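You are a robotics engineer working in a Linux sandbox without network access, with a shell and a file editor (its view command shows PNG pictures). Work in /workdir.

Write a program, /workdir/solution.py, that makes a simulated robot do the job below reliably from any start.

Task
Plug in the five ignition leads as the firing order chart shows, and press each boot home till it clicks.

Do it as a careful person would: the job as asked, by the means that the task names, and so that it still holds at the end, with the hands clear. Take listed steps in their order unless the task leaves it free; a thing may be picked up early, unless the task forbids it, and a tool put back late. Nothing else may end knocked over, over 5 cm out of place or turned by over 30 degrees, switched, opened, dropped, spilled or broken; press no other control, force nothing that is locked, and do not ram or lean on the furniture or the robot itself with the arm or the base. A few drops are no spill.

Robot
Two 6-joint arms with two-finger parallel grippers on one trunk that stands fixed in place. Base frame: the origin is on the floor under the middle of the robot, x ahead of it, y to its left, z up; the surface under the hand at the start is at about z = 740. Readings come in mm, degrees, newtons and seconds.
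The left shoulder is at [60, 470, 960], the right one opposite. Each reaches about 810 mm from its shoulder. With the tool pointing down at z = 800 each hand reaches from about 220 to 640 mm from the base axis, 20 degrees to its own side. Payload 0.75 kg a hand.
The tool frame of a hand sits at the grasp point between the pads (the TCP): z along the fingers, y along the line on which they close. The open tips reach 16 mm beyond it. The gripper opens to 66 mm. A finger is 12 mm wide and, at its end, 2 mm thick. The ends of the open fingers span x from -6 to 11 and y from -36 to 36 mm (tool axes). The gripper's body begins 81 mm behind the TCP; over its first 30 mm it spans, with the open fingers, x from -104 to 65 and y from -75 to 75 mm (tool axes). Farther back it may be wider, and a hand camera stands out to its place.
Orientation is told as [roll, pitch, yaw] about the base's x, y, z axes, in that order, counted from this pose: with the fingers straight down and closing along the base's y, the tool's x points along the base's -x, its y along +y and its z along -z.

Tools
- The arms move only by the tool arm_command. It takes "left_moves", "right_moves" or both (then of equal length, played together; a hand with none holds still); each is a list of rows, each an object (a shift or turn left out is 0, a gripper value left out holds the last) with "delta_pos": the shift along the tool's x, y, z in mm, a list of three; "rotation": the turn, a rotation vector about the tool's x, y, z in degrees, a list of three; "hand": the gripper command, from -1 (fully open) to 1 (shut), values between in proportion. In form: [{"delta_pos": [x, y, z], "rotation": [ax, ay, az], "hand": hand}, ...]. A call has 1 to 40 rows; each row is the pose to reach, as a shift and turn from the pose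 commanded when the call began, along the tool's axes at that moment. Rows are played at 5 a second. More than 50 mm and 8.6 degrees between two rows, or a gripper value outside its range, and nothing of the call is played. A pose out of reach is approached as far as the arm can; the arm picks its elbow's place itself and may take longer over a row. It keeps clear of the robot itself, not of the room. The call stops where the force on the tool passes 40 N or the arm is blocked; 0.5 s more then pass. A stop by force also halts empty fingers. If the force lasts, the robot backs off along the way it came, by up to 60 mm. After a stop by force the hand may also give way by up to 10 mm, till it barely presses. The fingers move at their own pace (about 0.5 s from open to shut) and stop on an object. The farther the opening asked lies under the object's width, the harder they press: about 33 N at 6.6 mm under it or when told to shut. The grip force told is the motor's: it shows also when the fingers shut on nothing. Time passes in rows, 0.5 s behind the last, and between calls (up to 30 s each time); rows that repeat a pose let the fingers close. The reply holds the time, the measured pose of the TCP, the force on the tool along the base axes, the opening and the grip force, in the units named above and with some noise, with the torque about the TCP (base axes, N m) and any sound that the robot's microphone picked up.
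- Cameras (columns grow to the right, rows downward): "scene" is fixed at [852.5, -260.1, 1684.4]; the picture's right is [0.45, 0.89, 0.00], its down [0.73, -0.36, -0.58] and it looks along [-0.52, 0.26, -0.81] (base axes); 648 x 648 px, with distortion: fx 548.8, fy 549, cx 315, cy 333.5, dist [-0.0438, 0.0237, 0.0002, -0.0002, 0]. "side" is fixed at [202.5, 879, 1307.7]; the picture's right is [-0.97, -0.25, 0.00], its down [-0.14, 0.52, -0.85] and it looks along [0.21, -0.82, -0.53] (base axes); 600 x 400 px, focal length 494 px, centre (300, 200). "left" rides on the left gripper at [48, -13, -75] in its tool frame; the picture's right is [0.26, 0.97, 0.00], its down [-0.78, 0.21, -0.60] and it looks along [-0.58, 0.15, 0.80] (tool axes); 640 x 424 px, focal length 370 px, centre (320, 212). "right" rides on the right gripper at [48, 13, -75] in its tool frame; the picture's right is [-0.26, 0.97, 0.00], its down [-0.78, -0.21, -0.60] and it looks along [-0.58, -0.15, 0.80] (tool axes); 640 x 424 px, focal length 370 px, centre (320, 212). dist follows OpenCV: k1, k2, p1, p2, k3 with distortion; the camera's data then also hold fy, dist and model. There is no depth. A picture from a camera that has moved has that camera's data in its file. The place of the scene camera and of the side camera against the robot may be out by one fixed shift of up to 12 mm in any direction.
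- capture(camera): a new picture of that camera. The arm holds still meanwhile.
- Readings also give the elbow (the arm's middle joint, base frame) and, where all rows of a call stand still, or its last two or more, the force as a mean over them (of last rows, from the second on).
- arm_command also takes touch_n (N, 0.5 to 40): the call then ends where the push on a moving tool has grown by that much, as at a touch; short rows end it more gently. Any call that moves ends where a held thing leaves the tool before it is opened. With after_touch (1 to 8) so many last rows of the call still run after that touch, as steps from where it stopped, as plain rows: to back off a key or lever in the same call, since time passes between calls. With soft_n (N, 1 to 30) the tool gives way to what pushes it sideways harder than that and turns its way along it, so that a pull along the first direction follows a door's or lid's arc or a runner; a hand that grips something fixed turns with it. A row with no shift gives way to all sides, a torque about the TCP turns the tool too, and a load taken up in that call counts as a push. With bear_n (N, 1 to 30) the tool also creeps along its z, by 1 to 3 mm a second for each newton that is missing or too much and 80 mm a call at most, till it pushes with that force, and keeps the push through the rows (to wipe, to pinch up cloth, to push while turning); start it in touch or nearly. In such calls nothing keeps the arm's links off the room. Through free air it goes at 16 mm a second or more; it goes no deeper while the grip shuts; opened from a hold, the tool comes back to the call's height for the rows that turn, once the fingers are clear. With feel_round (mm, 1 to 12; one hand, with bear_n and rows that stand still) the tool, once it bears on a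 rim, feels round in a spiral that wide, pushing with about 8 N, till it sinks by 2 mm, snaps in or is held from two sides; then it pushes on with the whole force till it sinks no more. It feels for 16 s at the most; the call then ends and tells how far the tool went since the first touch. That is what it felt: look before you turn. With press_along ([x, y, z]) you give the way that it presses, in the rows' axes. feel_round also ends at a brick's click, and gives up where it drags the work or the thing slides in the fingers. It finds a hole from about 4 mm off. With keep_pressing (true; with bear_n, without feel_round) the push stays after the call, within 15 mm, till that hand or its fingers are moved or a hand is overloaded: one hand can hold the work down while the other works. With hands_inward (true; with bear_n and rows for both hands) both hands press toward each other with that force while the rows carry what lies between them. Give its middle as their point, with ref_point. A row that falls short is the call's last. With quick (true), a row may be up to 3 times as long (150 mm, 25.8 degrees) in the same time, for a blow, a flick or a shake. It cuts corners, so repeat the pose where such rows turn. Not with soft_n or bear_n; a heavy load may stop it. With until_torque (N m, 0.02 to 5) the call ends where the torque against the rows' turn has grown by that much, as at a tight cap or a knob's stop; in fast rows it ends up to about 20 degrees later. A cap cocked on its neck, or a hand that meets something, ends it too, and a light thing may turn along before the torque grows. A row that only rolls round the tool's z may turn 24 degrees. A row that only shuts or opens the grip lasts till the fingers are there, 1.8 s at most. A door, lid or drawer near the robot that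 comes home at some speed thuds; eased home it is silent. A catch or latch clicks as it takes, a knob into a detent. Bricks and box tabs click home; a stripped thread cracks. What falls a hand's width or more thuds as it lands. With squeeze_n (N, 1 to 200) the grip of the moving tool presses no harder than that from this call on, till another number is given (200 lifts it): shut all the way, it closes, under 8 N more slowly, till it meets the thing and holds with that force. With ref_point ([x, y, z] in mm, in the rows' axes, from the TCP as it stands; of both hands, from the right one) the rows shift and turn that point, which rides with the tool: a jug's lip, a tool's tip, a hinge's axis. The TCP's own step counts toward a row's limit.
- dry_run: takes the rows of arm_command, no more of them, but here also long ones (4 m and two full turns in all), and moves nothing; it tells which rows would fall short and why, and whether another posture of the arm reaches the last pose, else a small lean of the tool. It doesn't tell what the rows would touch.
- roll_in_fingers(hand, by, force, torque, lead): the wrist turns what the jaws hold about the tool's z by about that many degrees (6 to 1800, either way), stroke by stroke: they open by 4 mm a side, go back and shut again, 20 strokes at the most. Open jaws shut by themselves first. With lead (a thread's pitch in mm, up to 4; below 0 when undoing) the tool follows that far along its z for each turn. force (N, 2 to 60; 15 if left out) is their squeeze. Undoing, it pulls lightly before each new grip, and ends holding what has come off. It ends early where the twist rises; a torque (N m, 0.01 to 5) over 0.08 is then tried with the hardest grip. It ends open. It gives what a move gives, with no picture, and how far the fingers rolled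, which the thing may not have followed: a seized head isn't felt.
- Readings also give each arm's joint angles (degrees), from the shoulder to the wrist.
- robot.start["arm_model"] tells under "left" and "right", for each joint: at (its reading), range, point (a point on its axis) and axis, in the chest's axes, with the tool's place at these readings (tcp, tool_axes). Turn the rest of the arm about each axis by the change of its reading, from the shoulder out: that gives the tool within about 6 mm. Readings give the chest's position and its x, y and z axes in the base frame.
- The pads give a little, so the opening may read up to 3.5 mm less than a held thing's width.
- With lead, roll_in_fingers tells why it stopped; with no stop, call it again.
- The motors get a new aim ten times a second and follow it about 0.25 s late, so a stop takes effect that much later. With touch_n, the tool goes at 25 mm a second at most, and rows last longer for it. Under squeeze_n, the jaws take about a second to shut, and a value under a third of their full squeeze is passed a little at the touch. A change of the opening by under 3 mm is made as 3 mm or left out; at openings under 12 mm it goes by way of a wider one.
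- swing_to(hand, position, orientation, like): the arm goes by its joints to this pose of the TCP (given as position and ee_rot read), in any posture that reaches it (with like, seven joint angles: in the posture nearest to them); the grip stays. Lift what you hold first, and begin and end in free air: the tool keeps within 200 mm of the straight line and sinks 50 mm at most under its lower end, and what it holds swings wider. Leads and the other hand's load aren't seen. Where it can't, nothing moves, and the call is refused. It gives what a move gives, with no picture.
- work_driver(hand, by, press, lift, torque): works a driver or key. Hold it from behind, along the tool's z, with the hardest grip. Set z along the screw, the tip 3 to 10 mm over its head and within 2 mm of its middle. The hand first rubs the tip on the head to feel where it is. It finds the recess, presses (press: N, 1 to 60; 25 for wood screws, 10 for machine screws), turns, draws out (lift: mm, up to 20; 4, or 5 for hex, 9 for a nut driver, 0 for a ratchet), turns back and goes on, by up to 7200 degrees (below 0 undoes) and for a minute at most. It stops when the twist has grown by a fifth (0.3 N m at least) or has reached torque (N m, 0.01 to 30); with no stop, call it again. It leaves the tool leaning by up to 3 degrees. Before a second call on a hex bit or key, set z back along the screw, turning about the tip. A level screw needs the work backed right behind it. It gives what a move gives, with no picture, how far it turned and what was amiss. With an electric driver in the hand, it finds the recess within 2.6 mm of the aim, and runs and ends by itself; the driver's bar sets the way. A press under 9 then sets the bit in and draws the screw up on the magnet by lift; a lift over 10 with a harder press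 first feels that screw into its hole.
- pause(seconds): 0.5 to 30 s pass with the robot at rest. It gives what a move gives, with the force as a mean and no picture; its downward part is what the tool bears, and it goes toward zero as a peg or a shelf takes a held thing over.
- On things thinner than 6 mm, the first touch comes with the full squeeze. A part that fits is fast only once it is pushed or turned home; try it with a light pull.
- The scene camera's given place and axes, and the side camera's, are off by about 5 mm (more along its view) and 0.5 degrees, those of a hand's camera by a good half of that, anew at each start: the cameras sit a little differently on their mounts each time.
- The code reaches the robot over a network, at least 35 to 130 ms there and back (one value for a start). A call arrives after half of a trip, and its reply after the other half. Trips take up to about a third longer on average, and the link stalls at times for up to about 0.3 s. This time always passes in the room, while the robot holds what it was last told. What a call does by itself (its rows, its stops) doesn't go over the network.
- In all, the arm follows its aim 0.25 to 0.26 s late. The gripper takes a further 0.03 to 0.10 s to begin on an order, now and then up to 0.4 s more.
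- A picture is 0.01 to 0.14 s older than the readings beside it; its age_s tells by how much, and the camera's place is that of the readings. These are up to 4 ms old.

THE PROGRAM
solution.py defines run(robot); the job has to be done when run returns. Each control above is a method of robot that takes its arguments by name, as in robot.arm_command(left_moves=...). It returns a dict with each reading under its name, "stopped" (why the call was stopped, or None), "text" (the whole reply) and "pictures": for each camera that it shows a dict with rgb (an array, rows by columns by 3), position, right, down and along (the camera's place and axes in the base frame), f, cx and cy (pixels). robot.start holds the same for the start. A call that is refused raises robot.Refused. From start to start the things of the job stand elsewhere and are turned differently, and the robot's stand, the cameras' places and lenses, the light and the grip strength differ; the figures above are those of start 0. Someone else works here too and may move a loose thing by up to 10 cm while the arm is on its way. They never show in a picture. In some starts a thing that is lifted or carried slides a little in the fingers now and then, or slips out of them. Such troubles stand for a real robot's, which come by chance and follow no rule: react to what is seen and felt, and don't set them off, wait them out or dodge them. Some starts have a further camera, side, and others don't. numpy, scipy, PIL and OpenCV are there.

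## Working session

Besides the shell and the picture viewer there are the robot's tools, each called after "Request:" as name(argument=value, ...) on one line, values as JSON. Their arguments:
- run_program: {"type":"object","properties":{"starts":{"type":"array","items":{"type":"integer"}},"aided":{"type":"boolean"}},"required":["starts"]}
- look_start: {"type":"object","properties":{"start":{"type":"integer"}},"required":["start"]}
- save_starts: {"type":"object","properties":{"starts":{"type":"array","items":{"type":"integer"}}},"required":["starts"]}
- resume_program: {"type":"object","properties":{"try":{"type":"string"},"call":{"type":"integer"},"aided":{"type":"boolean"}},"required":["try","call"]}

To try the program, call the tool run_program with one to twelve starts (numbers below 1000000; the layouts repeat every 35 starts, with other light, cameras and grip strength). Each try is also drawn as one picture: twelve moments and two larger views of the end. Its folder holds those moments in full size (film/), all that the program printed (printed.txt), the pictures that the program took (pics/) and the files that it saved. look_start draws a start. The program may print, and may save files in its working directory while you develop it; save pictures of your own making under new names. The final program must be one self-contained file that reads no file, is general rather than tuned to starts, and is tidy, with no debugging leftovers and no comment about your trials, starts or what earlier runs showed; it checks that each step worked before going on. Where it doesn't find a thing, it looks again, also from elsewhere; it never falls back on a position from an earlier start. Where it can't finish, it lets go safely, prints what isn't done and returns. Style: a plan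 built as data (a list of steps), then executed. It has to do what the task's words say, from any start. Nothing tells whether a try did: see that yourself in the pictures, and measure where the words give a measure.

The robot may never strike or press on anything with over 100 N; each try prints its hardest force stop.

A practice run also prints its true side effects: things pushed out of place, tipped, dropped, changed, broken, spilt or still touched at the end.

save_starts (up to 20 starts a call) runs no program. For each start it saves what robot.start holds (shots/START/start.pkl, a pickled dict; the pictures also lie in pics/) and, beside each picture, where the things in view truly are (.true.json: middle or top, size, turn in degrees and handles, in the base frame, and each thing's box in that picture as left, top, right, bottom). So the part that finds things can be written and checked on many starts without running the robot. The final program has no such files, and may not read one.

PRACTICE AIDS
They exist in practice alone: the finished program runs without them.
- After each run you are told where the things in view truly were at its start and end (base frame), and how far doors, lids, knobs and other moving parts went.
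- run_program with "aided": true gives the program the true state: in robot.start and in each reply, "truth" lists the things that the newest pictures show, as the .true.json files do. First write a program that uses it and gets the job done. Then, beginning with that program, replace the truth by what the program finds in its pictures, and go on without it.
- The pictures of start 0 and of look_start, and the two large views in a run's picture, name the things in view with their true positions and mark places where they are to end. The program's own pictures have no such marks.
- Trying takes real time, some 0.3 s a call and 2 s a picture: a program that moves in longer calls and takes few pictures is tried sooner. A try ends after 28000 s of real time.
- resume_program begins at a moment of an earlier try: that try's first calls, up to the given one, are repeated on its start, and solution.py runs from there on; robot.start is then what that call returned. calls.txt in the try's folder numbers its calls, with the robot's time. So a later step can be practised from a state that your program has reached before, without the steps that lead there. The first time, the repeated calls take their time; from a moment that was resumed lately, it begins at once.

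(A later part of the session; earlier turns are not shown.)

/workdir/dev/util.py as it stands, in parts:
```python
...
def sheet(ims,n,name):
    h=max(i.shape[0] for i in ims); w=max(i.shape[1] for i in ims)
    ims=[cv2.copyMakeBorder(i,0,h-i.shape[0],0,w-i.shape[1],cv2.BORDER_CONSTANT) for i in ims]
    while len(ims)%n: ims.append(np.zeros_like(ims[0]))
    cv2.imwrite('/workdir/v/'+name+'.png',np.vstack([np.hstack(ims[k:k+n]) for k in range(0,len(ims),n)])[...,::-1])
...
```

```bash
cd /workdir && ls . dev src 2>/dev/null | head -120; cat dev/build.sh; cat dev/ed.py
```

```text
.:
dev
pics
runs
shots
solution.py
src
src_030
src_033
src_036
src_037
src_057
start0
v

dev:
__pycache__
ba0.py
bases.pk
bfit0.py
bfit1.py
bfit2.py
build.sh
charts0.pk
charts1.pk
comp.py
comp2.py
devsol.py
dry.pk
dv.py
ed.py
edge0.py
eng.pkl
ex.py
exp.txt
exp_block.py
exp_chart.py
exp_res.py
final.py
fr.py
hook.py
hook2.py
kin0.py
kin1.py
lag.py
lib.py
o0.txt
o1.txt
pp.py
ps.py
rail.pk
reach.py
reach2.py
reach3.py
rec.py
res0.pkl
res1.pkl
resume_chart.py
sc0.py
sol.py
sol030.py
state0.pk
steps_chart.py
strip.py
summ.py
sv.py
t1.py
t10.py
t11.py
t12.py
t13.py
t14.py
t15.py
t16.py
t17.py
t18.py
t19.py
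t2.py
t20.py
t21.py
t22.py
t23.py
t24.py
t25.py
t26.py
t27.py
t28.py
t3.py
t30.py
t31.py
t32.py
t33.py
t34.py
t35.py
t36.py
t37.py
t38.py
t39.py
t4.py
t5.py
t6.py
t7.py
t8.py
t9.py
tri0.py
util.py

src:
a_geom.py
b_shapes.py
c_view.py
d_arm.py
e_room.py
f_job.py
z_dev.py
cd /workdir; cat src/*.py > dev/sol.py
def edit(p,*pairs):
    p='/workdir/src/'+p; s=open(p).read()
    for a,b in pairs:
        if isinstance(a,tuple): a=s[s.index(a[0]):s.index(a[1],s.index(a[0]))]
        assert s.count(a)==1,(p,a,s.count(a)); s=s.replace(a,b)
    open(p,'w').write(s)
```

```bash
cd /workdir && grep -n "^class \|^def \|    def " solution.py | sed -n '60,260p' | cut -c1-110
```

```text
412:    def on_level(self, pixels, z):
417:    def shows(self, pixels, border=3):
423:    def cover(self, points, margin=4):
429:    def sample(self, pixels, image=None):
436:    def edge_pixels(self, points, tangents, camera=None):
442:    def nearest_edges(self, pixels, normals, reach, strength, colours=None):
458:    def edge_maps(self, blur):
467:def direction_bins(normals):
474:def fit_engine(view, camera, reaches, stiffness=1.0):
495:def seek_engine_from_hand(view):
522:def seek_engine_on_table(picture):
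543:def seek_chart(views):
567:def fit_boot(view, boot, guess, doubt, reach=3.0):
589:def likeness(view, boot, places, ways):
594:    def share(colour, offsets, heights, glints=0):
613:def blobs(view, colour):
621:def directions(spacing, tilts):
632:class Sighting(namedtuple("Sighting", "boot pose score view")):
634:    def middle(self):
638:def crossed(sightings):
650:def agree(a, b):
657:def trace_cable(sightings):
680:def sight_boot(view, boot, guess, doubt, reach=3.0):
687:def spot_boots(view, boot, ways, allowed):
709:    def alike(a, b):
733:def fingers(width):
737:def block(low, high, spacing=13):
751:def hand_points(width, side):
759:def hold_for(angle, bite):
765:def bite_of(hold):
769:def squared_hold(hold):
774:class Linkage:
782:    def __init__(self, model, chest):
788:    def chain(self, q):
796:    def tool(self, q):
799:    def solve(self, goal, q):
811:    def ease(self, q):
815:    def lead(self, q, way, push):
821:        def torques(places, forces):
830:class Arm:
836:    def __init__(self, robot, name, base):
850:    def read(self, reply):
857:    def call(self, control, **arguments):
879:    def true_tool(self, q, errors=None):
884:    def slab(self):
887:    def true_mount(self, errors=None):
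891:    def tool(self):
894:    def joints_for(self, goal, q=None):
900:    def follow(self, poses, q):
910:    def posture(self, goal):
920:    def points(self, q, width=None):
932:    def measure_mount(self):
936:    def look(self):
944:    def learn(self, fit):
949:        def misses(errors):
960:    def aimed(self, axes, target, distance, pixel_rise=14):
968:    def slab_gap(self, command, opening):
973:    def rows(self, commands):
977:    def command_for(self, q, way=0, push=NO_PUSH):
982:    def bold_command(self, q, way):
987:    def commands_along(self, path):
996:    def play(self, commands):
999:    def move(self, goal):
1002:    def settle(self, goal, within=0.6, point=(0, 0, 0)):
1011:    def push(self, goal, point, force):
1017:    def swing(self, q):
1024:    def grip(self, opening):
1028:    def rest(self, seconds=0.5):
1032:def play(arms, commands):
1042:def move(arms, stations):
1068:def cable_of(lead):
1073:def arch_of(lead):
1078:def least_distance(solids, points):
1082:def furniture_distance(points, floor=0.0):
1089:def socket_poses(end, hold):
1097:class Way:
1100:    def __init__(self, end, hold):
1112:    def rating(self, leads):
1125:def headings_for(arm):
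1129:def ranked(ways, leads):
1134:def arrange(arms, leads, done):
1143:    def apart(a, b):
1147:    def best_pair(lead, before):
1156:    def steps(order):
1163:class Room:
1170:    def __init__(self, arms, solids, cables, anchor, length):
1175:    def holders(self, qs):
1180:    def span(self, qs):
1191:    def margins(self, qs):
1204:    def crowding(self, qs, margins):
1216:    def cost(self, stations, least, limit):
1232:    def via(start, goal, share, spread, random):
1242:    def route(self, goals, random, tries):
1251:        def least(poses):
1288:def find_engine(pictures):
1298:def free_flanks(view, boot, frame):
1307:class Grasp(namedtuple("Grasp", "angle roll bite opening")):
1311:    def hold(self):
1314:    def tool(self, frame, back=0):
1318:    def unlike(self, other):
1325:class Job:
1326:    def __init__(self, robot):
1333:    def done(self):
1336:    def clicked(self, socket):
1342:    def solids(self):
1346:    def anchor(self):
1351:    def room(self, arms, cables=()):
1354:    def travel(self, arms, choices, cables=(), tries=120):
1369:    def try_to_go(self, arm, goals, cables=(), tries=120):
1373:    def go(self, arm, goals, cables=()):
1380:    def parking(arm):
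1383:    def park(self, arm):
1387:    def clear_hands(self):
1400:    def find_bearings(self):
1412:    def calibrate(self, side):
1434:    def find_chart(self):
1447:    def choose_order(self):
1452:    def spot(self, view, boot, ways, near=None, within=np.inf):
1454:        def allowed(points):
1461:    def spot_again(self, view, boot, frame, within):
1469:    def survey(self, arm, target):
1478:    def grasps(self, end, frame, liked):
1506:    def failures_at(self, place):
1509:    def merit(self, end, view, sighting):
1518:    def choose_boot(self, ends):
1522:        def rate(end, view, ways, worth):
1542:    def fetch(self, lead, ends):
1565:    def pick(self, end, frame):
1592:    def chart_corner(self, arm):
1595:    def board_edge(self, arm):
1601:    def may_be_pinched(self, arm, frame):
1616:    def outer_boot(self, ends, end, sighting):
1624:    def hold_chart(self, arm):
1644:    def draw_out(self, arm):
1674:    def close(self, end, hold):
1682:    def measure_hold(self, arm):
1696:    def lay_down(self, arm):
1709:    def let_go(self, arm):
1722:    def meeting(holder):
1726:    def lift(self, arm):
1733:    def shake(self, arm):
1739:    def present(self, arm, lean):
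1746:    def hanging_cable(self, holder, boot, frame):
1749:    def sight_hanging(self, arm, boot, place, views, enough):
1765:    def sides_to_take(self, end, frame, cable, held):
1791:    def bring_round(self, end):
1818:    def take(self, end):
1846:    def join(self, ends):
1861:    def ways_in(self, end):
1874:    def approach(self, ends):
1886:    def sight_socket(self, end):
1899:    def press(self, end, mouth):
1921:    def plug(self, arm):
1943:    def withdraw(self, end):
1958:    def take_standing(self, end):
1975:    def press_home(self, end):
1989:    def unplug(self, end):
2010:    def steps_for(self, lead, ends):
2028:    def plan(self, given_up):
2043:def execute(steps):
2054:def run(robot):
```

```bash
cd /workdir && cat src/f_job.py | sed -n 1,470p
```

```text
# -------------------------------------------------------------------- the job

# heading (toward the arm's own side), lean, camera distance
BEARING_VIEWS = ((-45, 5, 290), (-100, 5, 250), (-90, 40, 260), (-45, 30, 215), (5, 45, 235), (25, 5, 230),
                 (-30, -25, 220))
# Where the cameras look for loose boots: beside the engine, in front of it and farther out.
BESIDE = {"left": [(-50, 210), (-50, 340), (-50, 460)], "right": [(-50, -330), (-50, -460), (-50, -580)]}
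IN_FRONT = {"left": [(-130, 100), (-140, 270), (-130, -30)], "right": [(-130, -200), (-140, -390), (-130, -70)]}
FARTHER = {"left": [(110, 280), (110, 420), (20, 30)], "right": [(110, -400), (110, -540), (20, -130)]}
SEARCH = {colour: {name: first[name] + second[name] + FARTHER[name] for name in FARTHER}
          for colour, first, second in (("red", BESIDE, IN_FRONT), ("black", IN_FRONT, BESIDE))}
# About where the other boot hangs when this one is held: ahead of, left of and above the hand.
HANG = {LONG: (90, 0, -215), SHORT: (105, 0, -305), BLACK: (180, 0, -175)}
# Views of a hanging boot: heading (toward the other hand), lean, distance, how far off the boot may be.
WIDE_VIEWS = ((80, 40, 320, 150), (105, 40, 320, 150), (55, 40, 320, 150), (80, 25, 420, 200))
NEAR_VIEWS = ((60, 42, 220, 60), (105, 42, 220, 60), (82, 58, 220, 60), (125, 35, 220, 60), (40, 35, 220, 60))


def find_engine(pictures):
    """The base frame's pose in the engine's frame, from the fixed cameras."""
    found = [seek_engine_on_table(pictures[name]) for name in ("scene", "side") if name in pictures]
    found = [T for T, fit in sorted(found, key=lambda pair: -pair[1].count) if fit.share > 0.3 and fit.count > 150]
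    if not found:
        return None
    place = np.mean([T for T in found if norm(T[:2, 3] - found[0][:2, 3]) < 50], axis=0)
    return inverse(pose(turn(Z * heading_of(place[:3, 0])), [*place[:2, 3], TABLE_Z]))


def free_flanks(view, boot, frame):
    """How far from a lying boot's axis there is nothing but table, on its narrower side."""
    offsets = np.arange(boot.radius + 2, 25)
    points = np.array([[[side * u, 0, h] for side in (1, -1) for h in range(-22, 0, 3)] for u in offsets])
    pixels = view.project(apply(frame, points))
    taken = (view.sample(pixels, view.colours["red"]) > 0.5) & view.shows(pixels)
    return offsets[np.argmax(np.r_[taken.sum(1)[:-1] > 1, True])]


class Grasp(namedtuple("Grasp", "angle roll bite opening")):
    """A way to take a boot: its angle to the fingers, the hand's roll about it, how deep and wide the jaws go."""

    @property
    def hold(self):
        return hold_for(self.angle, self.bite)

    def tool(self, frame, back=0):
        """The tool's pose at a boot with this frame, or this far short of it."""
        return frame @ nudge([0, 0, self.roll, 0, 0, 0]) @ shifted(inverse(self.hold), back * Y)

    def unlike(self, other):
        return np.abs(np.subtract(self, other)) @ [1, 0.5, 4, 0.3]


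Side = namedtuple("Side", "rating frame grasp")


class Job:
    def __init__(self, robot):
        self.robot, self.random = robot, np.random.default_rng(0)
        self.arms, self.order, self.lead, self.seated, self.ends = [], [], None, {}, {}
        self.empty, self.failed, self.joins, self.views = Counter(), [], 0, []
        self.chart, self.chart_touched, self.tugs, self.freed = None, False, [], []

    @property
    def done(self):
        return [lead for lead in LEADS if all(socket in self.seated for socket in lead.sockets)]

    def clicked(self, socket):
        return socket in self.seated and not self.seated[socket].stop_short

    # Getting about

    @property
    def solids(self):
        return [solid for socket, end in self.seated.items() for solid in seated_solids(end.boot, socket)]

    @property
    def anchor(self):
        """Where a lead that is plugged in at one end is fast."""
        sockets = self.lead.sockets if self.lead else ()
        return next((SOCKETS[socket] + 60 * Z for socket in sockets if socket in self.seated), None)

    def room(self, arms, cables=()):
        return Room(arms, self.solids, [*map(arch_of, self.done), *cables], self.anchor, self.lead and self.lead.length)

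    def travel(self, arms, choices, cables=(), tries=120):
        """Go through free air to the first choice (a goal for each arm) that can be reached; gives it, or None."""
        room = self.room(arms, cables)
        for goals in choices:
            route = room.route(goals, self.random, tries)
            if route:
                for arm in arms:
                    arm.way_out = None
                move(arms, route)
                for arm in arms:
                    if not arm.in_step:
                        arm.swing(arm.aim)
                return goals
        return None

    def try_to_go(self, arm, goals, cables=(), tries=120):
        reached = self.travel([arm], ([goal] for goal in goals), cables, tries)
        return reached and reached[0]

    def go(self, arm, goals, cables=()):
        goal = self.try_to_go(arm, goals, cables)
        if goal is None:
            raise Trouble(f"the {arm.name} arm finds no free way")
        return goal

    @staticmethod
    def parking(arm):
        return pose(DOWN, apply(arm.base, arm.links.points[1]) + [270, -40 * arm.side, 70])

    def park(self, arm):
        if norm(arm.tool[:3, 3] - self.parking(arm)[:3, 3]) > 80:
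            self.go(arm, [shifted(self.parking(arm), Z * up) for up in (0, 50)])

    def clear_hands(self):
        """Open each hand that holds no boot, draw it back the way it came and park it."""
        for arm in self.arms:
            if not arm.boot:
                if not arm.opening:
                    arm.grip(RELEASE)
                if arm.way_out is not None:
                    way_out, arm.way_out = arm.way_out, None
                    arm.move(way_out)
                self.park(arm)

    # Getting ready

    def find_bearings(self):
        pictures = self.robot.start["pictures"]
        base = find_engine(pictures)
        if base is None:
            base = find_engine(self.robot.capture(camera="scene")["pictures"])
        if base is None:
            raise Trouble("the engine is not to be seen")
        self.arms = [Arm(self.robot, name, base) for name in ("left", "right")]
        self.arms[0].other, self.arms[1].other = self.arms[::-1]
        for arm in self.arms:
            arm.swing(arm.posture(self.parking(arm)))

    def calibrate(self, side):
        """Look at the engine from several sides to learn an arm's errors."""
        arm, target, hues = self.arms[side], np.array([30, (10, -95)[side], 65]), []
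        for heading, lean, distance in BEARING_VIEWS:
            goals = (arm.aimed(leaning(arm.side * heading, lean + more), target, distance) for more in range(0, 45, 5))
            if self.try_to_go(arm, (goal for goal in goals if goal[2, 3] > 150), tries=12) is not None:
                arm.rest()
                if not arm.sightings:
                    arm.measure_mount()
                view = arm.look()
                known = len(arm.sightings) > 3
                fit = fit_engine(view, view.pose, (6, 4, 3, 2)) if known else seek_engine_from_hand(view)
                note("cal", arm.name, heading, lean, gap(view.pose, fit.pose), round(fit.count), round(fit.share, 2))
                if fit.share > 0.33 and fit.count > 70:
                    arm.learn(fit)
                    view.pose = fit.pose
                    hues.append(view.table_hues())
                    self.views.append(view)
        self.park(arm)
        if len(arm.sightings) < 4:
            raise Trouble(f"the {arm.name} hand's camera does not find the engine")
        arm.tan = np.median(np.concatenate(hues), axis=0)

    def find_chart(self):
        """Find the chart in the views of the engine, or else in new ones from above."""
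        for _ in range(2):
            views = self.views or [self.survey(arm, (170, 160 * arm.side - 60)) for arm in self.arms]
            views, self.views = [view for view in views if view], []
            for view in views:
                view.cover(block(*HEAD, 400))
            chart, share = seek_chart(views) if views else (None, 0)
            note("chart", chart[:3, 3], heading_of(chart[:3, 0]), share)
            if share > 0.2:
                self.chart = chart
                return
        print("the chart is not to be seen")

    def choose_order(self):
        self.order = [(lead, ends) for lead, ends in arrange(self.arms, LEADS, []) if ends]
        note("order", [[(e.arm.name, e.socket, e.heading, e.angle) for e in ends] for _, ends in self.order])

    # Picking a lead up

    def spot(self, view, boot, ways, near=None, within=np.inf):
        """Loose boots in a picture."""
        def allowed(points):
            close = norm(points - near) < within if near is not None else True
            return close & (points[:, 2] > -15) & ~hidden(points + 2 * Z, view.eye, ENGINE.solids + self.solids)

        return [sighting for sighting in spot_boots(view, boot, ways, allowed)
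                if least_distance(ENGINE.solids + self.solids, sighting.middle[None]) > 0]

    def spot_again(self, view, boot, frame, within):
        """The best sighting of a boot that was seen about here before."""
        place, found = apply(frame, -10 * Z), [sight_boot(view, boot, frame, [6, 10, 1, 8, 8, 8], 5)]
        if found[0].score < 0.7:
            found += self.spot(view, boot, ANY_WAY, place, within)
        best = max(found, key=lambda s: s.score - norm(s.middle - place) / within / 3)
        note("refind", gap(frame, best.pose), [round(float(s.score), 2) for s in found])
        return best

    def survey(self, arm, target):
        """Look down on a part of the table; gives None if the arm cannot."""
        out = heading_of(np.subtract(target, apply(arm.base, arm.links.points[1])[:2]))
        goals = (arm.aimed(leaning(out * share, lean), [*target, 5], distance, 10)
                 for distance in (380, 450) for lean in (-22, -10, 0, 10, 25) for share in (0.3, 1))
        self.park(arm.other)
        arm.opening = OPEN
        return None if self.try_to_go(arm, goals, tries=30) is None else arm.look()

    def grasps(self, end, frame, liked):
        """The ways to take a boot that lies on something, those most like the given one first."""
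        arm, middle = end.arm, apply(frame, -10 * Z)
        room, solids, floor = self.room([arm]), self.solids + [arm.slab], min(0, middle[2] - end.boot.radius)
        choices = product({*(end.angle + np.array([0, 3, 7, 12, 20])), 80, 90},
                          {side * roll for side in (1, -1) for roll in (0, 8, 12, 16, 20, 25, 30, 40, 50, 75)},
                          (BITE, 6.5, 5, 3.8, 2.8), {liked.opening, 2 * end.boot.radius + 5.5})
        tried, cramped = set(), []
        for grasp in sorted((Grasp(*choice) for choice in choices), key=liked.unlike):
            key = grasp._replace(bite=0)
            if key in tried:
                continue
            tool, above = grasp.tool(frame), grasp.tool(frame, 75)
            hand = apply(tool, hand_points(2 * round(grasp.opening / 2), arm.side))
            if furniture_distance(hand, floor) > 0.4:
                tried.add(key)
                body = hand[norm(hand - tool[:3, 3]) > 45]
                if min(furniture_distance(body, floor), least_distance(solids, hand)) > 6:
                    ease, path = arm.follow([above, tool], arm.posture(above))
                    if ease > 0 and room.margins(path[:1]).min() > -15:
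                        resting, moving = (arm.slab_gap(arm.command_for(path[-1], way), grasp.opening)
                                           for way in (0, np.sign(path[-1] - path[-2])))
                        if min(resting, moving) > 2:
                            yield grasp
                        elif resting > 0:
                            cramped.append((-min(resting, moving), grasp))
        yield from (grasp for _, grasp in sorted(cramped))

    def failures_at(self, place):
        return sum(norm(place - other) < 20 for other in self.failed)

    def merit(self, end, view, sighting):
        """How good a boot is to pick up (0 to 1)."""
        best = Grasp(end.angle, 0, BITE, 28)
        grasp = next(self.grasps(end, sighting.pose, best), None)
        if grasp is None:
            return 0
        return (ramp(sighting.score, 0, 0.55) * (0.3 + 0.7 * ramp(free_flanks(view, end.boot, sighting.pose), 11, 18))
                * (1 - 0.6 * ramp(best.unlike(grasp), 0, 45)) * 0.4 ** self.failures_at(sighting.middle))

    def choose_boot(self, ends):
        """Look over the table for a handy boot; failing one, for any of this kind of lead that a hand can take."""
        colour, rated, views = ends[0].boot.colour, [(0, None, None)], []

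        def rate(end, view, ways, worth):
            found = [(worth * self.merit(end, view, seen), end, seen) for seen in self.spot(view, end.boot, ways)]
            note("survey", end.arm.name, end.boot.pin, [(round(m, 2), round(s.score, 2), s.middle) for m, _, s in found])
            rated.extend(found)
            rated.sort(key=lambda choice: -choice[0])
            return bool(found)

        places = [(end, place) for places in zip(*(SEARCH[colour][end.arm.name] for end in ends[::-1]))
                  for end, place in zip(ends[::-1], places)]
        for k, (end, place) in enumerate(sorted(places, key=lambda choice: self.empty[colour, choice[1]])):
            view = self.survey(end.arm, place)
            self.empty[colour, place] += view is None or not rate(end, view, LYING, 1)
            views += [(end.arm, view)] if view else []
            if rated[0][0] > max(0.9 - 0.12 * k, 0.15):
                return rated[0][1:]
        for (arm, view), end in product(views, ends):
            rate(end._replace(arm=arm), view, ANY_WAY, 0.8 if end.arm is arm else 0.4)
        if rated[0][1] is None:
            raise Trouble(f"no {colour} boot lies within reach")
        return rated[0][1:]

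    def fetch(self, lead, ends):
        """Pick up a lead of this kind; one that only the wrong hand can take is laid down elsewhere first."""
        self.lead, colour = lead, lead.boots[0].colour
        for _ in range(3):
            end, sighting = self.choose_boot(ends)
            pinched = colour == "red" and self.may_be_pinched(end.arm, sighting.pose)
            if pinched:
                end, sighting = self.outer_boot(ends, end, sighting)
            try:
                self.pick(end, sighting.pose)
                if pinched:
                    self.draw_out(end.arm)
                else:
                    end.arm.move(end.arm.way_out)
            except Trouble:
                self.failed.append(sighting.middle)
                raise
            if any(end.arm is right.arm and end.boot is right.boot for right in ends):
                self.ends[end.arm] = next(right for right in ends if right.arm is end.arm)
                return
            self.let_go(end.arm)
        raise Trouble("the lead does not come to lie handy")

    def pick(self, end, frame):
        """Close the hand round a boot that lies here."""
        arm, boot, grasp = end.arm, end.boot, Grasp(end.angle, 0, BITE, 34)
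        self.park(arm.other)
        for height, within in ((75, 60), (28, 20), (0, 0)):
            grasp = next(self.grasps(end, frame, grasp._replace(bite=BITE)), None)
            if grasp is None:
                raise Trouble("there is no room to take the boot")
            arm.opening = 34 if height == 75 else grasp.opening
            if height == 75 or norm(gap(arm.tool, grasp.tool(frame))[:3]) > 20:
                self.go(arm, [grasp.tool(frame, 75)])
            arm.way_out = grasp.tool(frame, 75)
            if height < 75:
                arm.settle(grasp.tool(frame, height), 1.5 if height or grasp.bite > 5 else 0.7)
            if height:
                view = arm.look()
                seen = self.spot_again(view, boot, frame, within)
                if seen.score < 0.3:
                    raise Trouble("the boot is no longer where it was")
                frame = boot_pose(seen.pose[:3, 3], seen.pose[:3, 2])
            if height == 75:
                opening = np.clip(2 * free_flanks(view, boot, frame) - 7, 2 * boot.radius + 5.5, 34)
                grasp = Grasp(end.angle, 0, BITE, opening)
        note("grasp", grasp)
        self.close(end, grasp.hold)

    # Freeing a lead from under the chart

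    def chart_corner(self, arm):
        return apply(self.chart, CHART_HALF * arm.side * Y)

    def board_edge(self, arm):
        """Points just before the lower edge of the chart's board, where it stands out beside the engine."""
        points = np.array([apply(self.chart, (CHART_HALF - inward) * arm.side * Y) - ahead * X
                           for inward in range(0, 110, 2) for ahead in (2, 5, 8)])
        return points[(points[:, 1] < PLATE.low[1]) | (points[:, 1] > PLATE.high[1])]

    def may_be_pinched(self, arm, frame):
        """Whether this boot's cable runs in under the chart's board, where it would carry the chart along."""
        if self.chart is None or arm in self.freed or (norm(self.board_edge(arm) - apply(frame, -190 * Z)) > 110).all():
            return False
        if self.chart_touched:
            self.find_chart()
        if len(self.tugs) > 1 and norm(self.chart_corner(arm) - self.tugs[0]) < 8:
            return False  # the chart has not followed the lead
        view, points = self.survey(arm, self.chart_corner(arm)[:2] - [30, 0]), self.board_edge(arm)
        if view is None:
            return False
        pixels = view.project(points)
        seen = view.shows(pixels) & ~hidden(points, view.eye, ENGINE.solids + self.solids)
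        note("pinch", seen.sum(), view.sample(pixels, view.colours["red"]) @ seen)
        return view.sample(pixels, view.colours["red"]) @ seen > 2

    def outer_boot(self, ends, end, sighting):
        """The outer one of this lead's boots; drawn by the inner one, the cable would hook round the board's corner."""
        arm, place, other = end.arm, sighting.middle, next(other for other in ends if other.boot is not end.boot)
        views = [view for view in (sighting.view, self.survey(arm, place[:2] + [0, 40 * arm.side])) if view]
        found = [(other._replace(arm=arm), seen)
                 for view in views for seen in self.spot(view, other.boot, LYING, place, 75)]
        note("outer", [(s.middle, s.score) for _, s in found])
        return max([(end, sighting)] + found, key=lambda choice: arm.side * choice[1].middle[1] + 20 * choice[1].score)

    def hold_chart(self, arm):
        """Press on the chart's top edge with the side of the fingers; tells whether the arm gets there."""
        shoulder, point, arm.opening = apply(arm.base, arm.links.points[1]), np.array([12, 0, 2]), 6
        for inward, lean in product((100, 70, 45, 25, 15, 9), (75, 78, 82, 90)):
            place = apply(self.chart, [1.5, arm.side * (CHART_HALF - inward), CHART_HEIGHT])
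            axes = leaning(heading_of(place - shoulder), lean)
            tool = pose(axes, place - axes @ point)
            starts = [shifted(tool, [-back, 0, 50]) for back in (60, 100, 140)]
            if arm.posture(tool) is not None and self.try_to_go(arm, starts) is not None:
                break
        else:
            return False
        arm.way_out = arm.tool
        move([arm], [[shifted(tool, Z * up)] for up in (25, 4)])
        for force in (3, 10, 20, 30):
            arm.push(tool, point, force * (0.2 * arm.side * Y - Z))
            note("chart held", inward, lean, arm.tool[:3, 3] - tool[:3, 3], arm.force)
            if arm.tool[2, 3] < tool[2, 3] - 8:
                raise Trouble(f"the {arm.name} hand has missed the chart's edge")
        return True

    def draw_out(self, arm):
        """Draw the held lead out sideways from under the chart's board, while the other hand holds the chart."""
        corner, self.chart_touched = self.chart_corner(arm), True
        ways = ([shifted(arm.tool, 15 * (X + Z))]
                + [pose(leaning(-arm.side * heading, lean), corner + [-0.28 * out, arm.side * out, 15 + up])
                   for out in (170, 420)]
                for lean, up in ((-35, 10), (-25, 25), (-10, 38), (5, 45)) for heading in (70, 40))
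        way = next((way for way in ways if arm.follow([arm.tool, *way], arm.q)[0] > 3), None)
        try:
            if way is None or not self.hold_chart(arm.other):
                if len(self.tugs) < 2:  # a cable that merely touches the board is clear of it after a short tug
                    self.tugs.append(corner)
                    arm.move(shifted(arm.tool, [-20, 0, 3]))
                raise Trouble("the lead lies against the chart, and the chart cannot be held")
            move([arm], [[T] for T in way[:2]])
            for T, in sweep([[T] for T in way[1:]], 16, 10):
                arm.move(T)
                note("drawn", arm.tool[:3, 3], T[:3, 3] - arm.tool[:3, 3], arm.force, arm.other.tool[:3, 3], arm.other.force)
                if norm(T[:3, 3] - corner) > 320 and norm(gap(arm.tool, T)[3:]) < 10:
                    break
            else:
                raise Trouble("the lead does not come out from under the chart")
            self.freed.append(arm)
            self.lift(arm)
        except Trouble:
            arm.move(arm.tool)
            arm.way_out = shifted(arm.tool, 70 * Z)
            arm.grip(RELEASE)
            raise
        self.clear_hands()

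    def close(self, end, hold):
        arm, opening = end.arm, end.arm.opening
        arm.grip(0)
        note("width", arm.width)
        if not 2 * end.boot.radius - 4.5 < arm.width < 2 * end.boot.radius + 1.5:
            arm.grip(opening)
            raise Trouble(f"the {arm.name} hand did not close on the boot alone")
        arm.boot, arm.hold, self.ends[arm], self.joins = end.boot, hold, end, 0

    def measure_hold(self, arm):
        """See how the boot sits in the fingers; gives the picture, or None if the boot is not made out."""
        view, boot, frame = arm.look(), arm.boot, arm.tool @ arm.hold
        guesses = np.array([frame @ nudge([pivot, 0, 0, 0, bite, slide]) for pivot in range(-40, 41, 8)
                            for bite in range(-9, 10, 3) for slide in range(-18, 19, 3)])
        scores = likeness(view, boot, guesses[:, :3, 3], guesses[:, :3, 2])
        doubt = [5, 2, 1, 1, 2.5, 4]
        fits = [fit_boot(view, boot, guess, doubt) for guess in [frame, *guesses[np.argsort(-scores)[:5]]]]
        best = fit_boot(view, boot, max(fits, key=lambda fit: fit.count).pose, doubt, 1)
        note("hold", arm.name, gap(frame, best.pose), round(best.share, 2), [round(f.count) for f in fits], arm.width)
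        if best.share < 0.33 or arm.width < 2 * boot.radius - 5.5:
            return None
        arm.hold = squared_hold(inverse(arm.tool) @ best.pose)
        return view

    def lay_down(self, arm):
        """Lower the held boot beside the engine, or as near the table as its cable allows."""
        anchor = arm.other.tool[:3, 3] if arm.other.boot else self.anchor
        if anchor is None:
            self.lift(arm)
            lean, heading = min(angle_between(arm.hold[:3, 2], Z) - 90, 0), 10 * arm.side
            over = self.try_to_go(arm, (pose(leaning(heading, 15), [x, 335 * arm.side - 65, 380]) for x in (-50, -10)))
            goals = [pose(leaning(heading, lean * share), [*over[:2, 3], 28]) for share in (0.7, 0) if over is not None]
        else:
            goals = [pose(leaning(-arm.side * heading, 15), [self.meeting(arm)[0], anchor[1] + arm.side * out, up])
                     for up in (45, 90, 140, 190) for out in (170, 120, 220) for heading in (30, 60)]
        self.try_to_go(arm, goals, tries=20)

    def let_go(self, arm):
        """Lay the held boot down; the hand opens even if it is stopped on its way."""
        self.empty.clear()
        try:
            self.lay_down(arm)
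        finally:
            note("let go", arm.tool[:3, 3])
            arm.way_out = arm.tool @ nudge([0, 0, 0, 0, 0, -50])
            arm.grip(OPEN - 16)
        self.clear_hands()

    # Taking the other end

    @staticmethod
    def meeting(holder):
        """Where the second hand takes a boot that hangs from this one."""
        return np.array([-120, holder.base[1, 3] + 20 * holder.side, 135])

    def lift(self, arm):
```

```bash
cd /workdir && ls runs/063_start122 runs/063_start122/pics | head -30; awk '{print}' runs/063_start122/calls.txt | sed -n '375,470p' | cut -c1-170; cat dev/exp_res.py; cat dev/devsol.py; cat src/z_dev.py
```

```text
runs/063_start122:
calls.txt
film
film.png
pics
printed.txt
solution.py

runs/063_start122/pics:
000_left.json
000_left.png
000_right.json
000_right.png
000_scene.json
000_scene.png
000_side.json
000_side.png
007_left.json
007_left.png
008_left.json
008_left.png
012_left.json
012_left.png
015_left.json
015_left.png
019_left.json
019_left.png
023_left.json
023_left.png
027_left.json
375 734.5 s capture
376 740.9 s arm_command
377 741.0 s capture
378 750.5 s arm_command
379 750.5 s capture
380 752.7 s arm_command
381 754.0 s arm_command
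382 754.1 s capture
383 755.9 s arm_command
384 755.9 s capture
385 758.2 s arm_command
386 758.3 s capture
387 758.7 s capture
388 766.2 s arm_command
389 767.8 s arm_command
390 767.9 s capture
391 769.5 s arm_command
392 770.8 s arm_command
393 772.0 s arm_command
394 773.2 s arm_command
395 774.3 s arm_command
396 775.5 s arm_command
397 776.7 s arm_command
398 777.8 s arm_command
399 779.0 s arm_command
400 780.2 s arm_command
401 781.3 s arm_command
402 782.3 s arm_command
403 784.2 s arm_command
404 785.8 s arm_command
405 793.9 s arm_command
406 795.5 s arm_command
407 796.8 s arm_command
408 796.9 s capture
409 798.5 s arm_command
410 799.8 s arm_command
411 801.0 s arm_command
412 802.2 s arm_command
413 803.4 s arm_command
414 804.5 s arm_command
415 805.7 s arm_command
416 806.8 s arm_command
417 808.0 s arm_command
418 809.2 s arm_command
419 810.3 s arm_command
420 811.3 s arm_command
421 813.0 s arm_command
422 814.6 s arm_command
423 822.1 s arm_command
424 824.5 s arm_command
425 824.5 s capture
426 827.0 s arm_command
427 829.4 s arm_command
428 829.5 s capture
429 831.9 s arm_command
430 834.3 s arm_command
431 834.4 s capture
432 837.7 s arm_command
433 837.7 s capture
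434 841.7 s arm_command
435 841.7 s capture
436 843.4 s arm_command
437 843.4 s capture
438 844.9 s arm_command
439 846.6 s arm_command
440 848.8 s arm_command
441 851.4 s arm_command
442 855.9 s arm_command
443 862.9 s arm_command
444 864.4 s pause
445 869.4 s arm_command
446 869.5 s capture
447 873.0 s arm_command
448 873.0 s capture
449 879.5 s arm_command
450 879.5 s capture
451 884.7 s arm_command
452 884.8 s capture
453 889.8 s arm_command
454 893.4 s arm_command
455 898.8 s arm_command
456 904.8 s arm_command
457 908.8 s arm_command
458 910.6 s arm_command
459 912.1 s pause
460 916.8 s arm_command
461 916.8 s capture
462 920.3 s arm_command
463 920.4 s capture
464 926.8 s arm_command
465 926.9 s capture
466 931.9 s arm_command
467 931.9 s capture
468 936.8 s arm_command
469 940.2 s arm_command
470 944.6 s arm_command
import sys; sys.path.insert(0,'/workdir/dev')
from dv import *
def run(robot):
    run_,call,count=open('/workdir/dev/exp.txt').read().split()
    robot=instrument(robot,int(call)); job,=load(f'/workdir/runs/{run_}/st/s{call}.st',robot)
    if not hasattr(job,'tugs'): job.tugs=[]; job.chart_touched=False
    execute([s for s in job.plan([]) if job.lead and s.topic==job.lead.name][:int(count)])
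import sys; sys.path.insert(0,'/workdir/dev')
from dv import *
def run(robot): full(robot)


def note(*words):
    print(*words)
```

```bash
cd /workdir && ls runs/063_start122/pics/*.png | sed 's#.*/##' | tr '\n' ' '; cat dev/util.py; cat dev/dv.py
```

```text
000_left.png 000_right.png 000_scene.png 000_side.png 007_left.png 008_left.png 012_left.png 015_left.png 019_left.png 023_left.png 027_left.png 032_right.png 033_right.png 037_right.png 041_right.png 045_right.png 049_right.png 054_right.png 056_right.png 058_right.png 070_left.png 075_left.png 078_left.png 080_left.png 085_left.png 087_left.png 089_right.png 090_left.png 095_left.png 114_right.png 140_right.png 142_right.png 144_right.png 154_right.png 159_left.png 161_left.png 163_left.png 165_left.png 168_left.png 202_right.png 205_left.png 209_right.png 212_left.png 214_left.png 216_left.png 226_right.png 231_right.png 233_right.png 235_right.png 240_right.png 244_right.png 246_left.png 247_right.png 252_left.png 277_right.png 303_right.png 306_left.png 309_right.png 311_right.png 313_right.png 323_left.png 327_left.png 329_left.png 334_left.png 336_left.png 338_left.png 340_left.png 345_left.png 347_right.png 348_left.png 353_right.png 371_left.png 401_left.png 403_left.png 406_left.png 416_right.png 421_right.png 423_right.png 425_right.png 428_right.png 430_right.png 432_left.png 433_right.png 437_right.png 455_left.png 473_right.png 476_left.png 479_right.png 481_left.png 483_left.png 485_left.png 495_right.png 497_right.png 499_right.png 501_right.png 511_right.png 513_right.png 515_right.png 517_right.png 525_right.png 527_right.png 529_right.png 531_right.png 540_left.png 544_right.png 547_left.png 550_right.png 553_left.png 556_right.png 558_left.png 561_right.png 564_left.png 567_right.png 570_left.png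 573_right.png 577_left.png 580_right.png 583_left.png 586_right.png 589_left.png 592_right.png 596_left.png 599_left.png 609_left.png 613_right.png 616_left.png 618_right.png 621_left.png 624_right.png 626_left.png 629_right.png 633_left.png 636_right.png 639_left.png 642_right.png 645_left.png 648_right.png 651_left.png 654_right.png 657_left.png 661_right.png 664_left.png 667_left.png 678_right.png 680_right.png 682_right.png 684_right.png 693_right.png 695_right.png 697_right.png 699_right.png 707_right.png 709_right.png 711_right.png 713_right.png 722_left.png 726_right.png 729_left.png 731_right.png 734_left.png 737_right.png 740_left.png 743_right.png 746_left.png 749_right.png 752_left.png 755_right.png 758_left.png 761_right.png 764_left.png 767_right.png 770_left.png 774_right.png 777_left.png 779_left.png 793_right.png 798_right.png 800_right.png 802_right.png 804_right.png 807_right.png 813_right.png 815_left.png 816_right.png 825_right.png 827_right.png 831_right.png 833_right.png 835_right.png 838_right.png 840_right.png 843_right.png 845_left.png 846_right.png 849_right.png 851_left.png 852_right.png import pickle, json, glob, numpy as np, cv2
def start(i): return pickle.load(open(f'/workdir/shots/{i}/start.pkl','rb'))
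def truth(i):
    T={}
    for f in glob.glob(f'/workdir/shots/{i}/pics/*.true.json'):
        for t in json.load(open(f))['things']: T[(t['name'],tuple(t['centre']))]=t
    return list(T.values())
def proj(p,P):
    P=np.atleast_2d(P)-np.array(p['position'])
    z=P@np.array(p['along']); x=P@np.array(p['right'])/z; y=P@np.array(p['down'])/z
    if 'dist' in p:
        k1,k2,p1,p2,k3=p['dist']; r=x*x+y*y; g=1+k1*r+k2*r*r+k3*r**3
        x,y=x*g+2*p1*x*y+p2*(r+2*x*x), y*g+p1*(r+2*y*y)+2*p2*x*y
    return np.c_[p['f']*x+p['cx'],p.get('fy',p['f'])*y+p['cy']]
def ortho(p,z,x0=150,x1=700,y0=-300,y1=300,s=1.0):
    xs=np.arange(x1,x0,-s); ys=np.arange(y1,y0,-s)
    X,Y=np.meshgrid(xs,ys,indexing='ij')
    uv=proj(p,np.c_[X.ravel(),Y.ravel(),np.full(X.size,z)]).astype(np.float32).reshape(*X.shape,2)
    return cv2.remap(p['rgb'],uv[...,0],uv[...,1],cv2.INTER_CUBIC)
def sheet(ims,n,name):
    h=max(i.shape[0] for i in ims); w=max(i.shape[1] for i in ims)
    ims=[cv2.copyMakeBorder(i,0,h-i.shape[0],0,w-i.shape[1],cv2.BORDER_CONSTANT) for i in ims]
    while len(ims)%n: ims.append(np.zeros_like(ims[0]))
    cv2.imwrite('/workdir/v/'+name+'.png',np.vstack([np.hstack(ims[k:k+n]) for k in range(0,len(ims),n)])[...,::-1])
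def crop_fit(v,shape,T,k=3,w=140,h=330):
    import sol
    P,_=shape.outline(sol.apply(sol.inverse(T),v.eye)); px=v.project(sol.apply(T,P)); px0=px; px=px[v.shows(px)]
    im=cv2.resize(v.rgb,None,fx=k,fy=k,interpolation=cv2.INTER_CUBIC)
    for u in px: cv2.circle(im,tuple(np.round(u*k+(k-1)/2).astype(int)),1,(0,255,255),-1)
    m=np.clip(((px0.max(0)+px0.min(0))/2*k).astype(int),0,[im.shape[1],im.shape[0]]); im=np.pad(im,((400,400),(400,400),(0,0)))
    return im[m[1]+400-h:m[1]+400+h,m[0]+400-w:m[0]+400+w]
def mkview(v,margin=1,dz=0,tan=None):
    import sol
    w=sol.View(dict(rgb=v[2],f=370.1,cx=320,cy=212),sol.shifted(v[3],[0,0,dz]))
    for f in sol.fingers(v[5]): w.cover(sol.apply(v[4],f)+[0,0,dz],margin)
    h=w.table_hues(); w.tan=np.median(h,0) if tan is None and len(h) else tan
    return w
"""Development helpers: logs, saved views and saved states."""
import sol, rec, pickle, copy, time, traceback, io, sys, os, re
from sol import *
LOG={'n':0,'base':0}
def fmt(x):
    return re.sub(r'np\.float(?:64|32)\(([^)]*)\)',r'\1',re.sub(r'array\((\[[^)]*\])\)',r'\1',re.sub(r'(\d\.\d\d)\d+',r'\1',re.sub(r' +',' ',str(x)))))
def instrument(robot,base=0):
    out=sys.stdout; rec.tolog(); r=rec.Rec(robot); r.n=base; f=open('V.pk','wb'); look=Arm.look; LOG['r']=r; LOG['out']=out
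    def look2(a):
        v=look(a); pickle.dump((LOG['n'],a.name,v.rgb,v.pose,a.tool,a.width,a.hold if a.boot else None,a.boot and tuple(a.boot),a.tan,v.focal,v.centre),f); f.flush()
        print(f'v{LOG["n"]}@{r.n}',end=' '); LOG['n']+=1; return v
    Arm.look=look2
    def note(*w):
        if w[0]=='==':
            if r.last.get('time',0)>1900 and w[2]=='clear_hands': raise Cap
            w+=(f'call {r.n} t={r.last.get("time",0):.0f} cpu={time.process_time():.0f}',)
            if LOG.get('job') and LOG['job'].arms: save(f's{r.n}',LOG['job'],quiet=True)
        print(*[fmt(x) for x in w])
    sol.note=note
    init=Job.__init__
    def init2(s,robot): init(s,robot); LOG['job']=s
    Job.__init__=init2
    return r
class P(pickle.Pickler):
    def persistent_id(s,o): return 'robot' if isinstance(o,rec.Rec) else None
def save(name,*things,quiet=False):
    os.makedirs('st',exist_ok=True)
    with open('st/'+name+'.st','wb') as f: P(f).dump(things)
    if not quiet: print('saved',name,'call',LOG['r'].n)
def load(path,robot=None):
    class U(pickle.Unpickler):
        def persistent_load(s,i): return robot
    out=U(open(path,'rb')).load(); LOG['job']=out[0]; return out
def views(d):
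    out=[]
    with open(d+'/V.pk','rb') as f:
        while True:
            try: out.append(pickle.load(f))
            except Exception: return out
def truth(r,tag=''):
    t=r.capture(camera='scene').get('truth') or []
    print(tag,[(x['name'].split()[0][0]+x['name'].split()[1][0],x['centre'],x.get('tilt')) for x in t if 'boot' in x['name']])
class Cap(BaseException): pass
def full(robot):
    robot=instrument(robot)
    try: sol.run(robot)
    except Cap: print('capped: time')
    except Exception: traceback.print_exc(file=sys.stdout); save('crash',LOG['job'])
def resume(robot,run,call):
    """Go on from a saved step."""
    robot=instrument(robot,call); job,=load(f'/workdir/runs/{run}/st/s{call}.st',robot)
    prep=sol.Job; sol.Job=lambda robot: job; ex=sol.execute
    sol.execute=lambda steps: None if steps[0].topic in('the engine','the left arm','the right arm') or (steps[0].topic=='the order' and job.order) else (setattr(sol,'Job',prep),ex(steps))[1]
    try: sol.run(robot)
    except Exception: traceback.print_exc(file=sys.stdout); sol.Job=prep; save('crash',job)
```

```bash
cd /workdir/dev && cat > /tmp/m.py <<'E'
import sys; sys.path.insert(0,'/workdir/dev')
from util import *
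d='/workdir/runs/063_start122/pics/'
names=sys.argv[1].split(',')
ims=[]
for n in names:
    f=glob.glob(d+n+'_*.png')[0]; im=cv2.imread(f)[...,::-1].copy(); cv2.putText(im,f.split('/')[-1],(5,20),0,.7,(255,255,0),2); ims.append(im)
sheet(ims,3,'a')
E
python3 /tmp/m.py 476,479,481,483,485,495,497,499,501; cd ..; grep -n capture runs/063_start122/calls.txt | sed -n '78,105p' | tr '\n' ';'
```

```text
386:386 758.3 s capture;387:387 758.7 s capture;390:390 767.9 s capture;408:408 796.9 s capture;425:425 824.5 s capture;428:428 829.5 s capture;431:431 834.4 s capture;433:433 837.7 s capture;435:435 841.7 s capture;437:437 843.4 s capture;446:446 869.5 s capture;448:448 873.0 s capture;450:450 879.5 s capture;452:452 884.8 s capture;461:461 916.8 s capture;463:463 920.4 s capture;465:465 926.9 s capture;467:467 931.9 s capture;474:474 956.8 s capture;476:476 960.5 s capture;478:478 967.1 s capture;480:480 972.2 s capture;489:489 994.7 s capture;493:493 1001.4 s capture;496:496 1007.1 s capture;498:498 1009.8 s capture;501:501 1014.9 s capture;504:504 1019.8 s capture;
```

View /workdir/v/a.png

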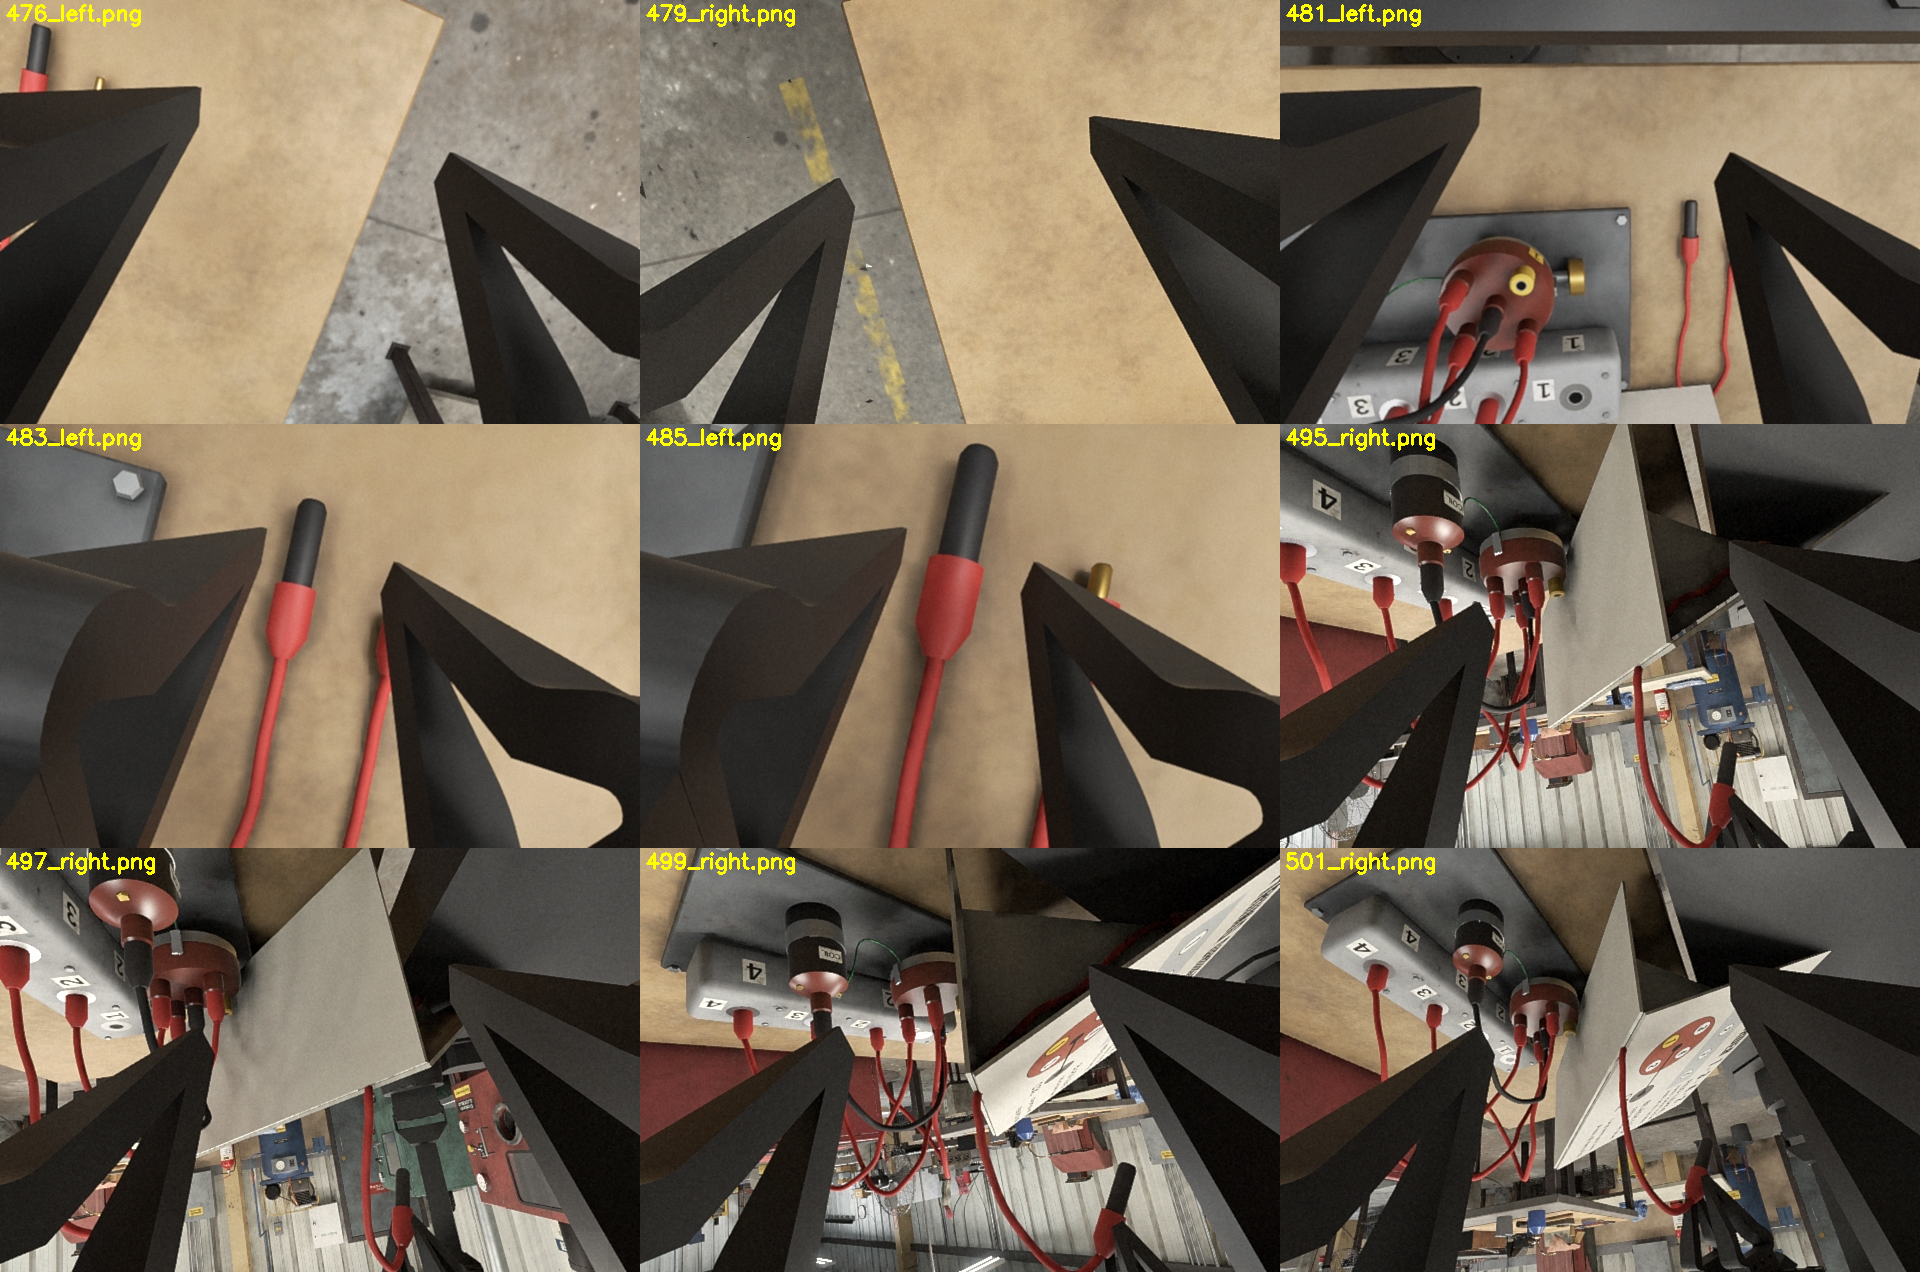

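```bash
cd /workdir/dev && sed -i 's/sheet(ims,3,/ims=[cv2.resize(i,None,fx=.6,fy=.6,interpolation=cv2.INTER_AREA) for i in ims]; sheet(ims,4,/' /tmp/m.py && python3 /tmp/m.py 070,075,078,080,085,087,159,161,163,165,168,205,212,214,216,306; cd ..; sed -n '420,445p' runs/063_start122/calls.txt | tr '\n' ';'
```

```text
420 811.3 s arm_command;421 813.0 s arm_command;422 814.6 s arm_command;423 822.1 s arm_command;424 824.5 s arm_command;425 824.5 s capture;426 827.0 s arm_command;427 829.4 s arm_command;428 829.5 s capture;429 831.9 s arm_command;430 834.3 s arm_command;431 834.4 s capture;432 837.7 s arm_command;433 837.7 s capture;434 841.7 s arm_command;435 841.7 s capture;436 843.4 s arm_command;437 843.4 s capture;438 844.9 s arm_command;439 846.6 s arm_command;440 848.8 s arm_command;441 851.4 s arm_command;442 855.9 s arm_command;443 862.9 s arm_command;444 864.4 s pause;445 869.4 s arm_command;
```

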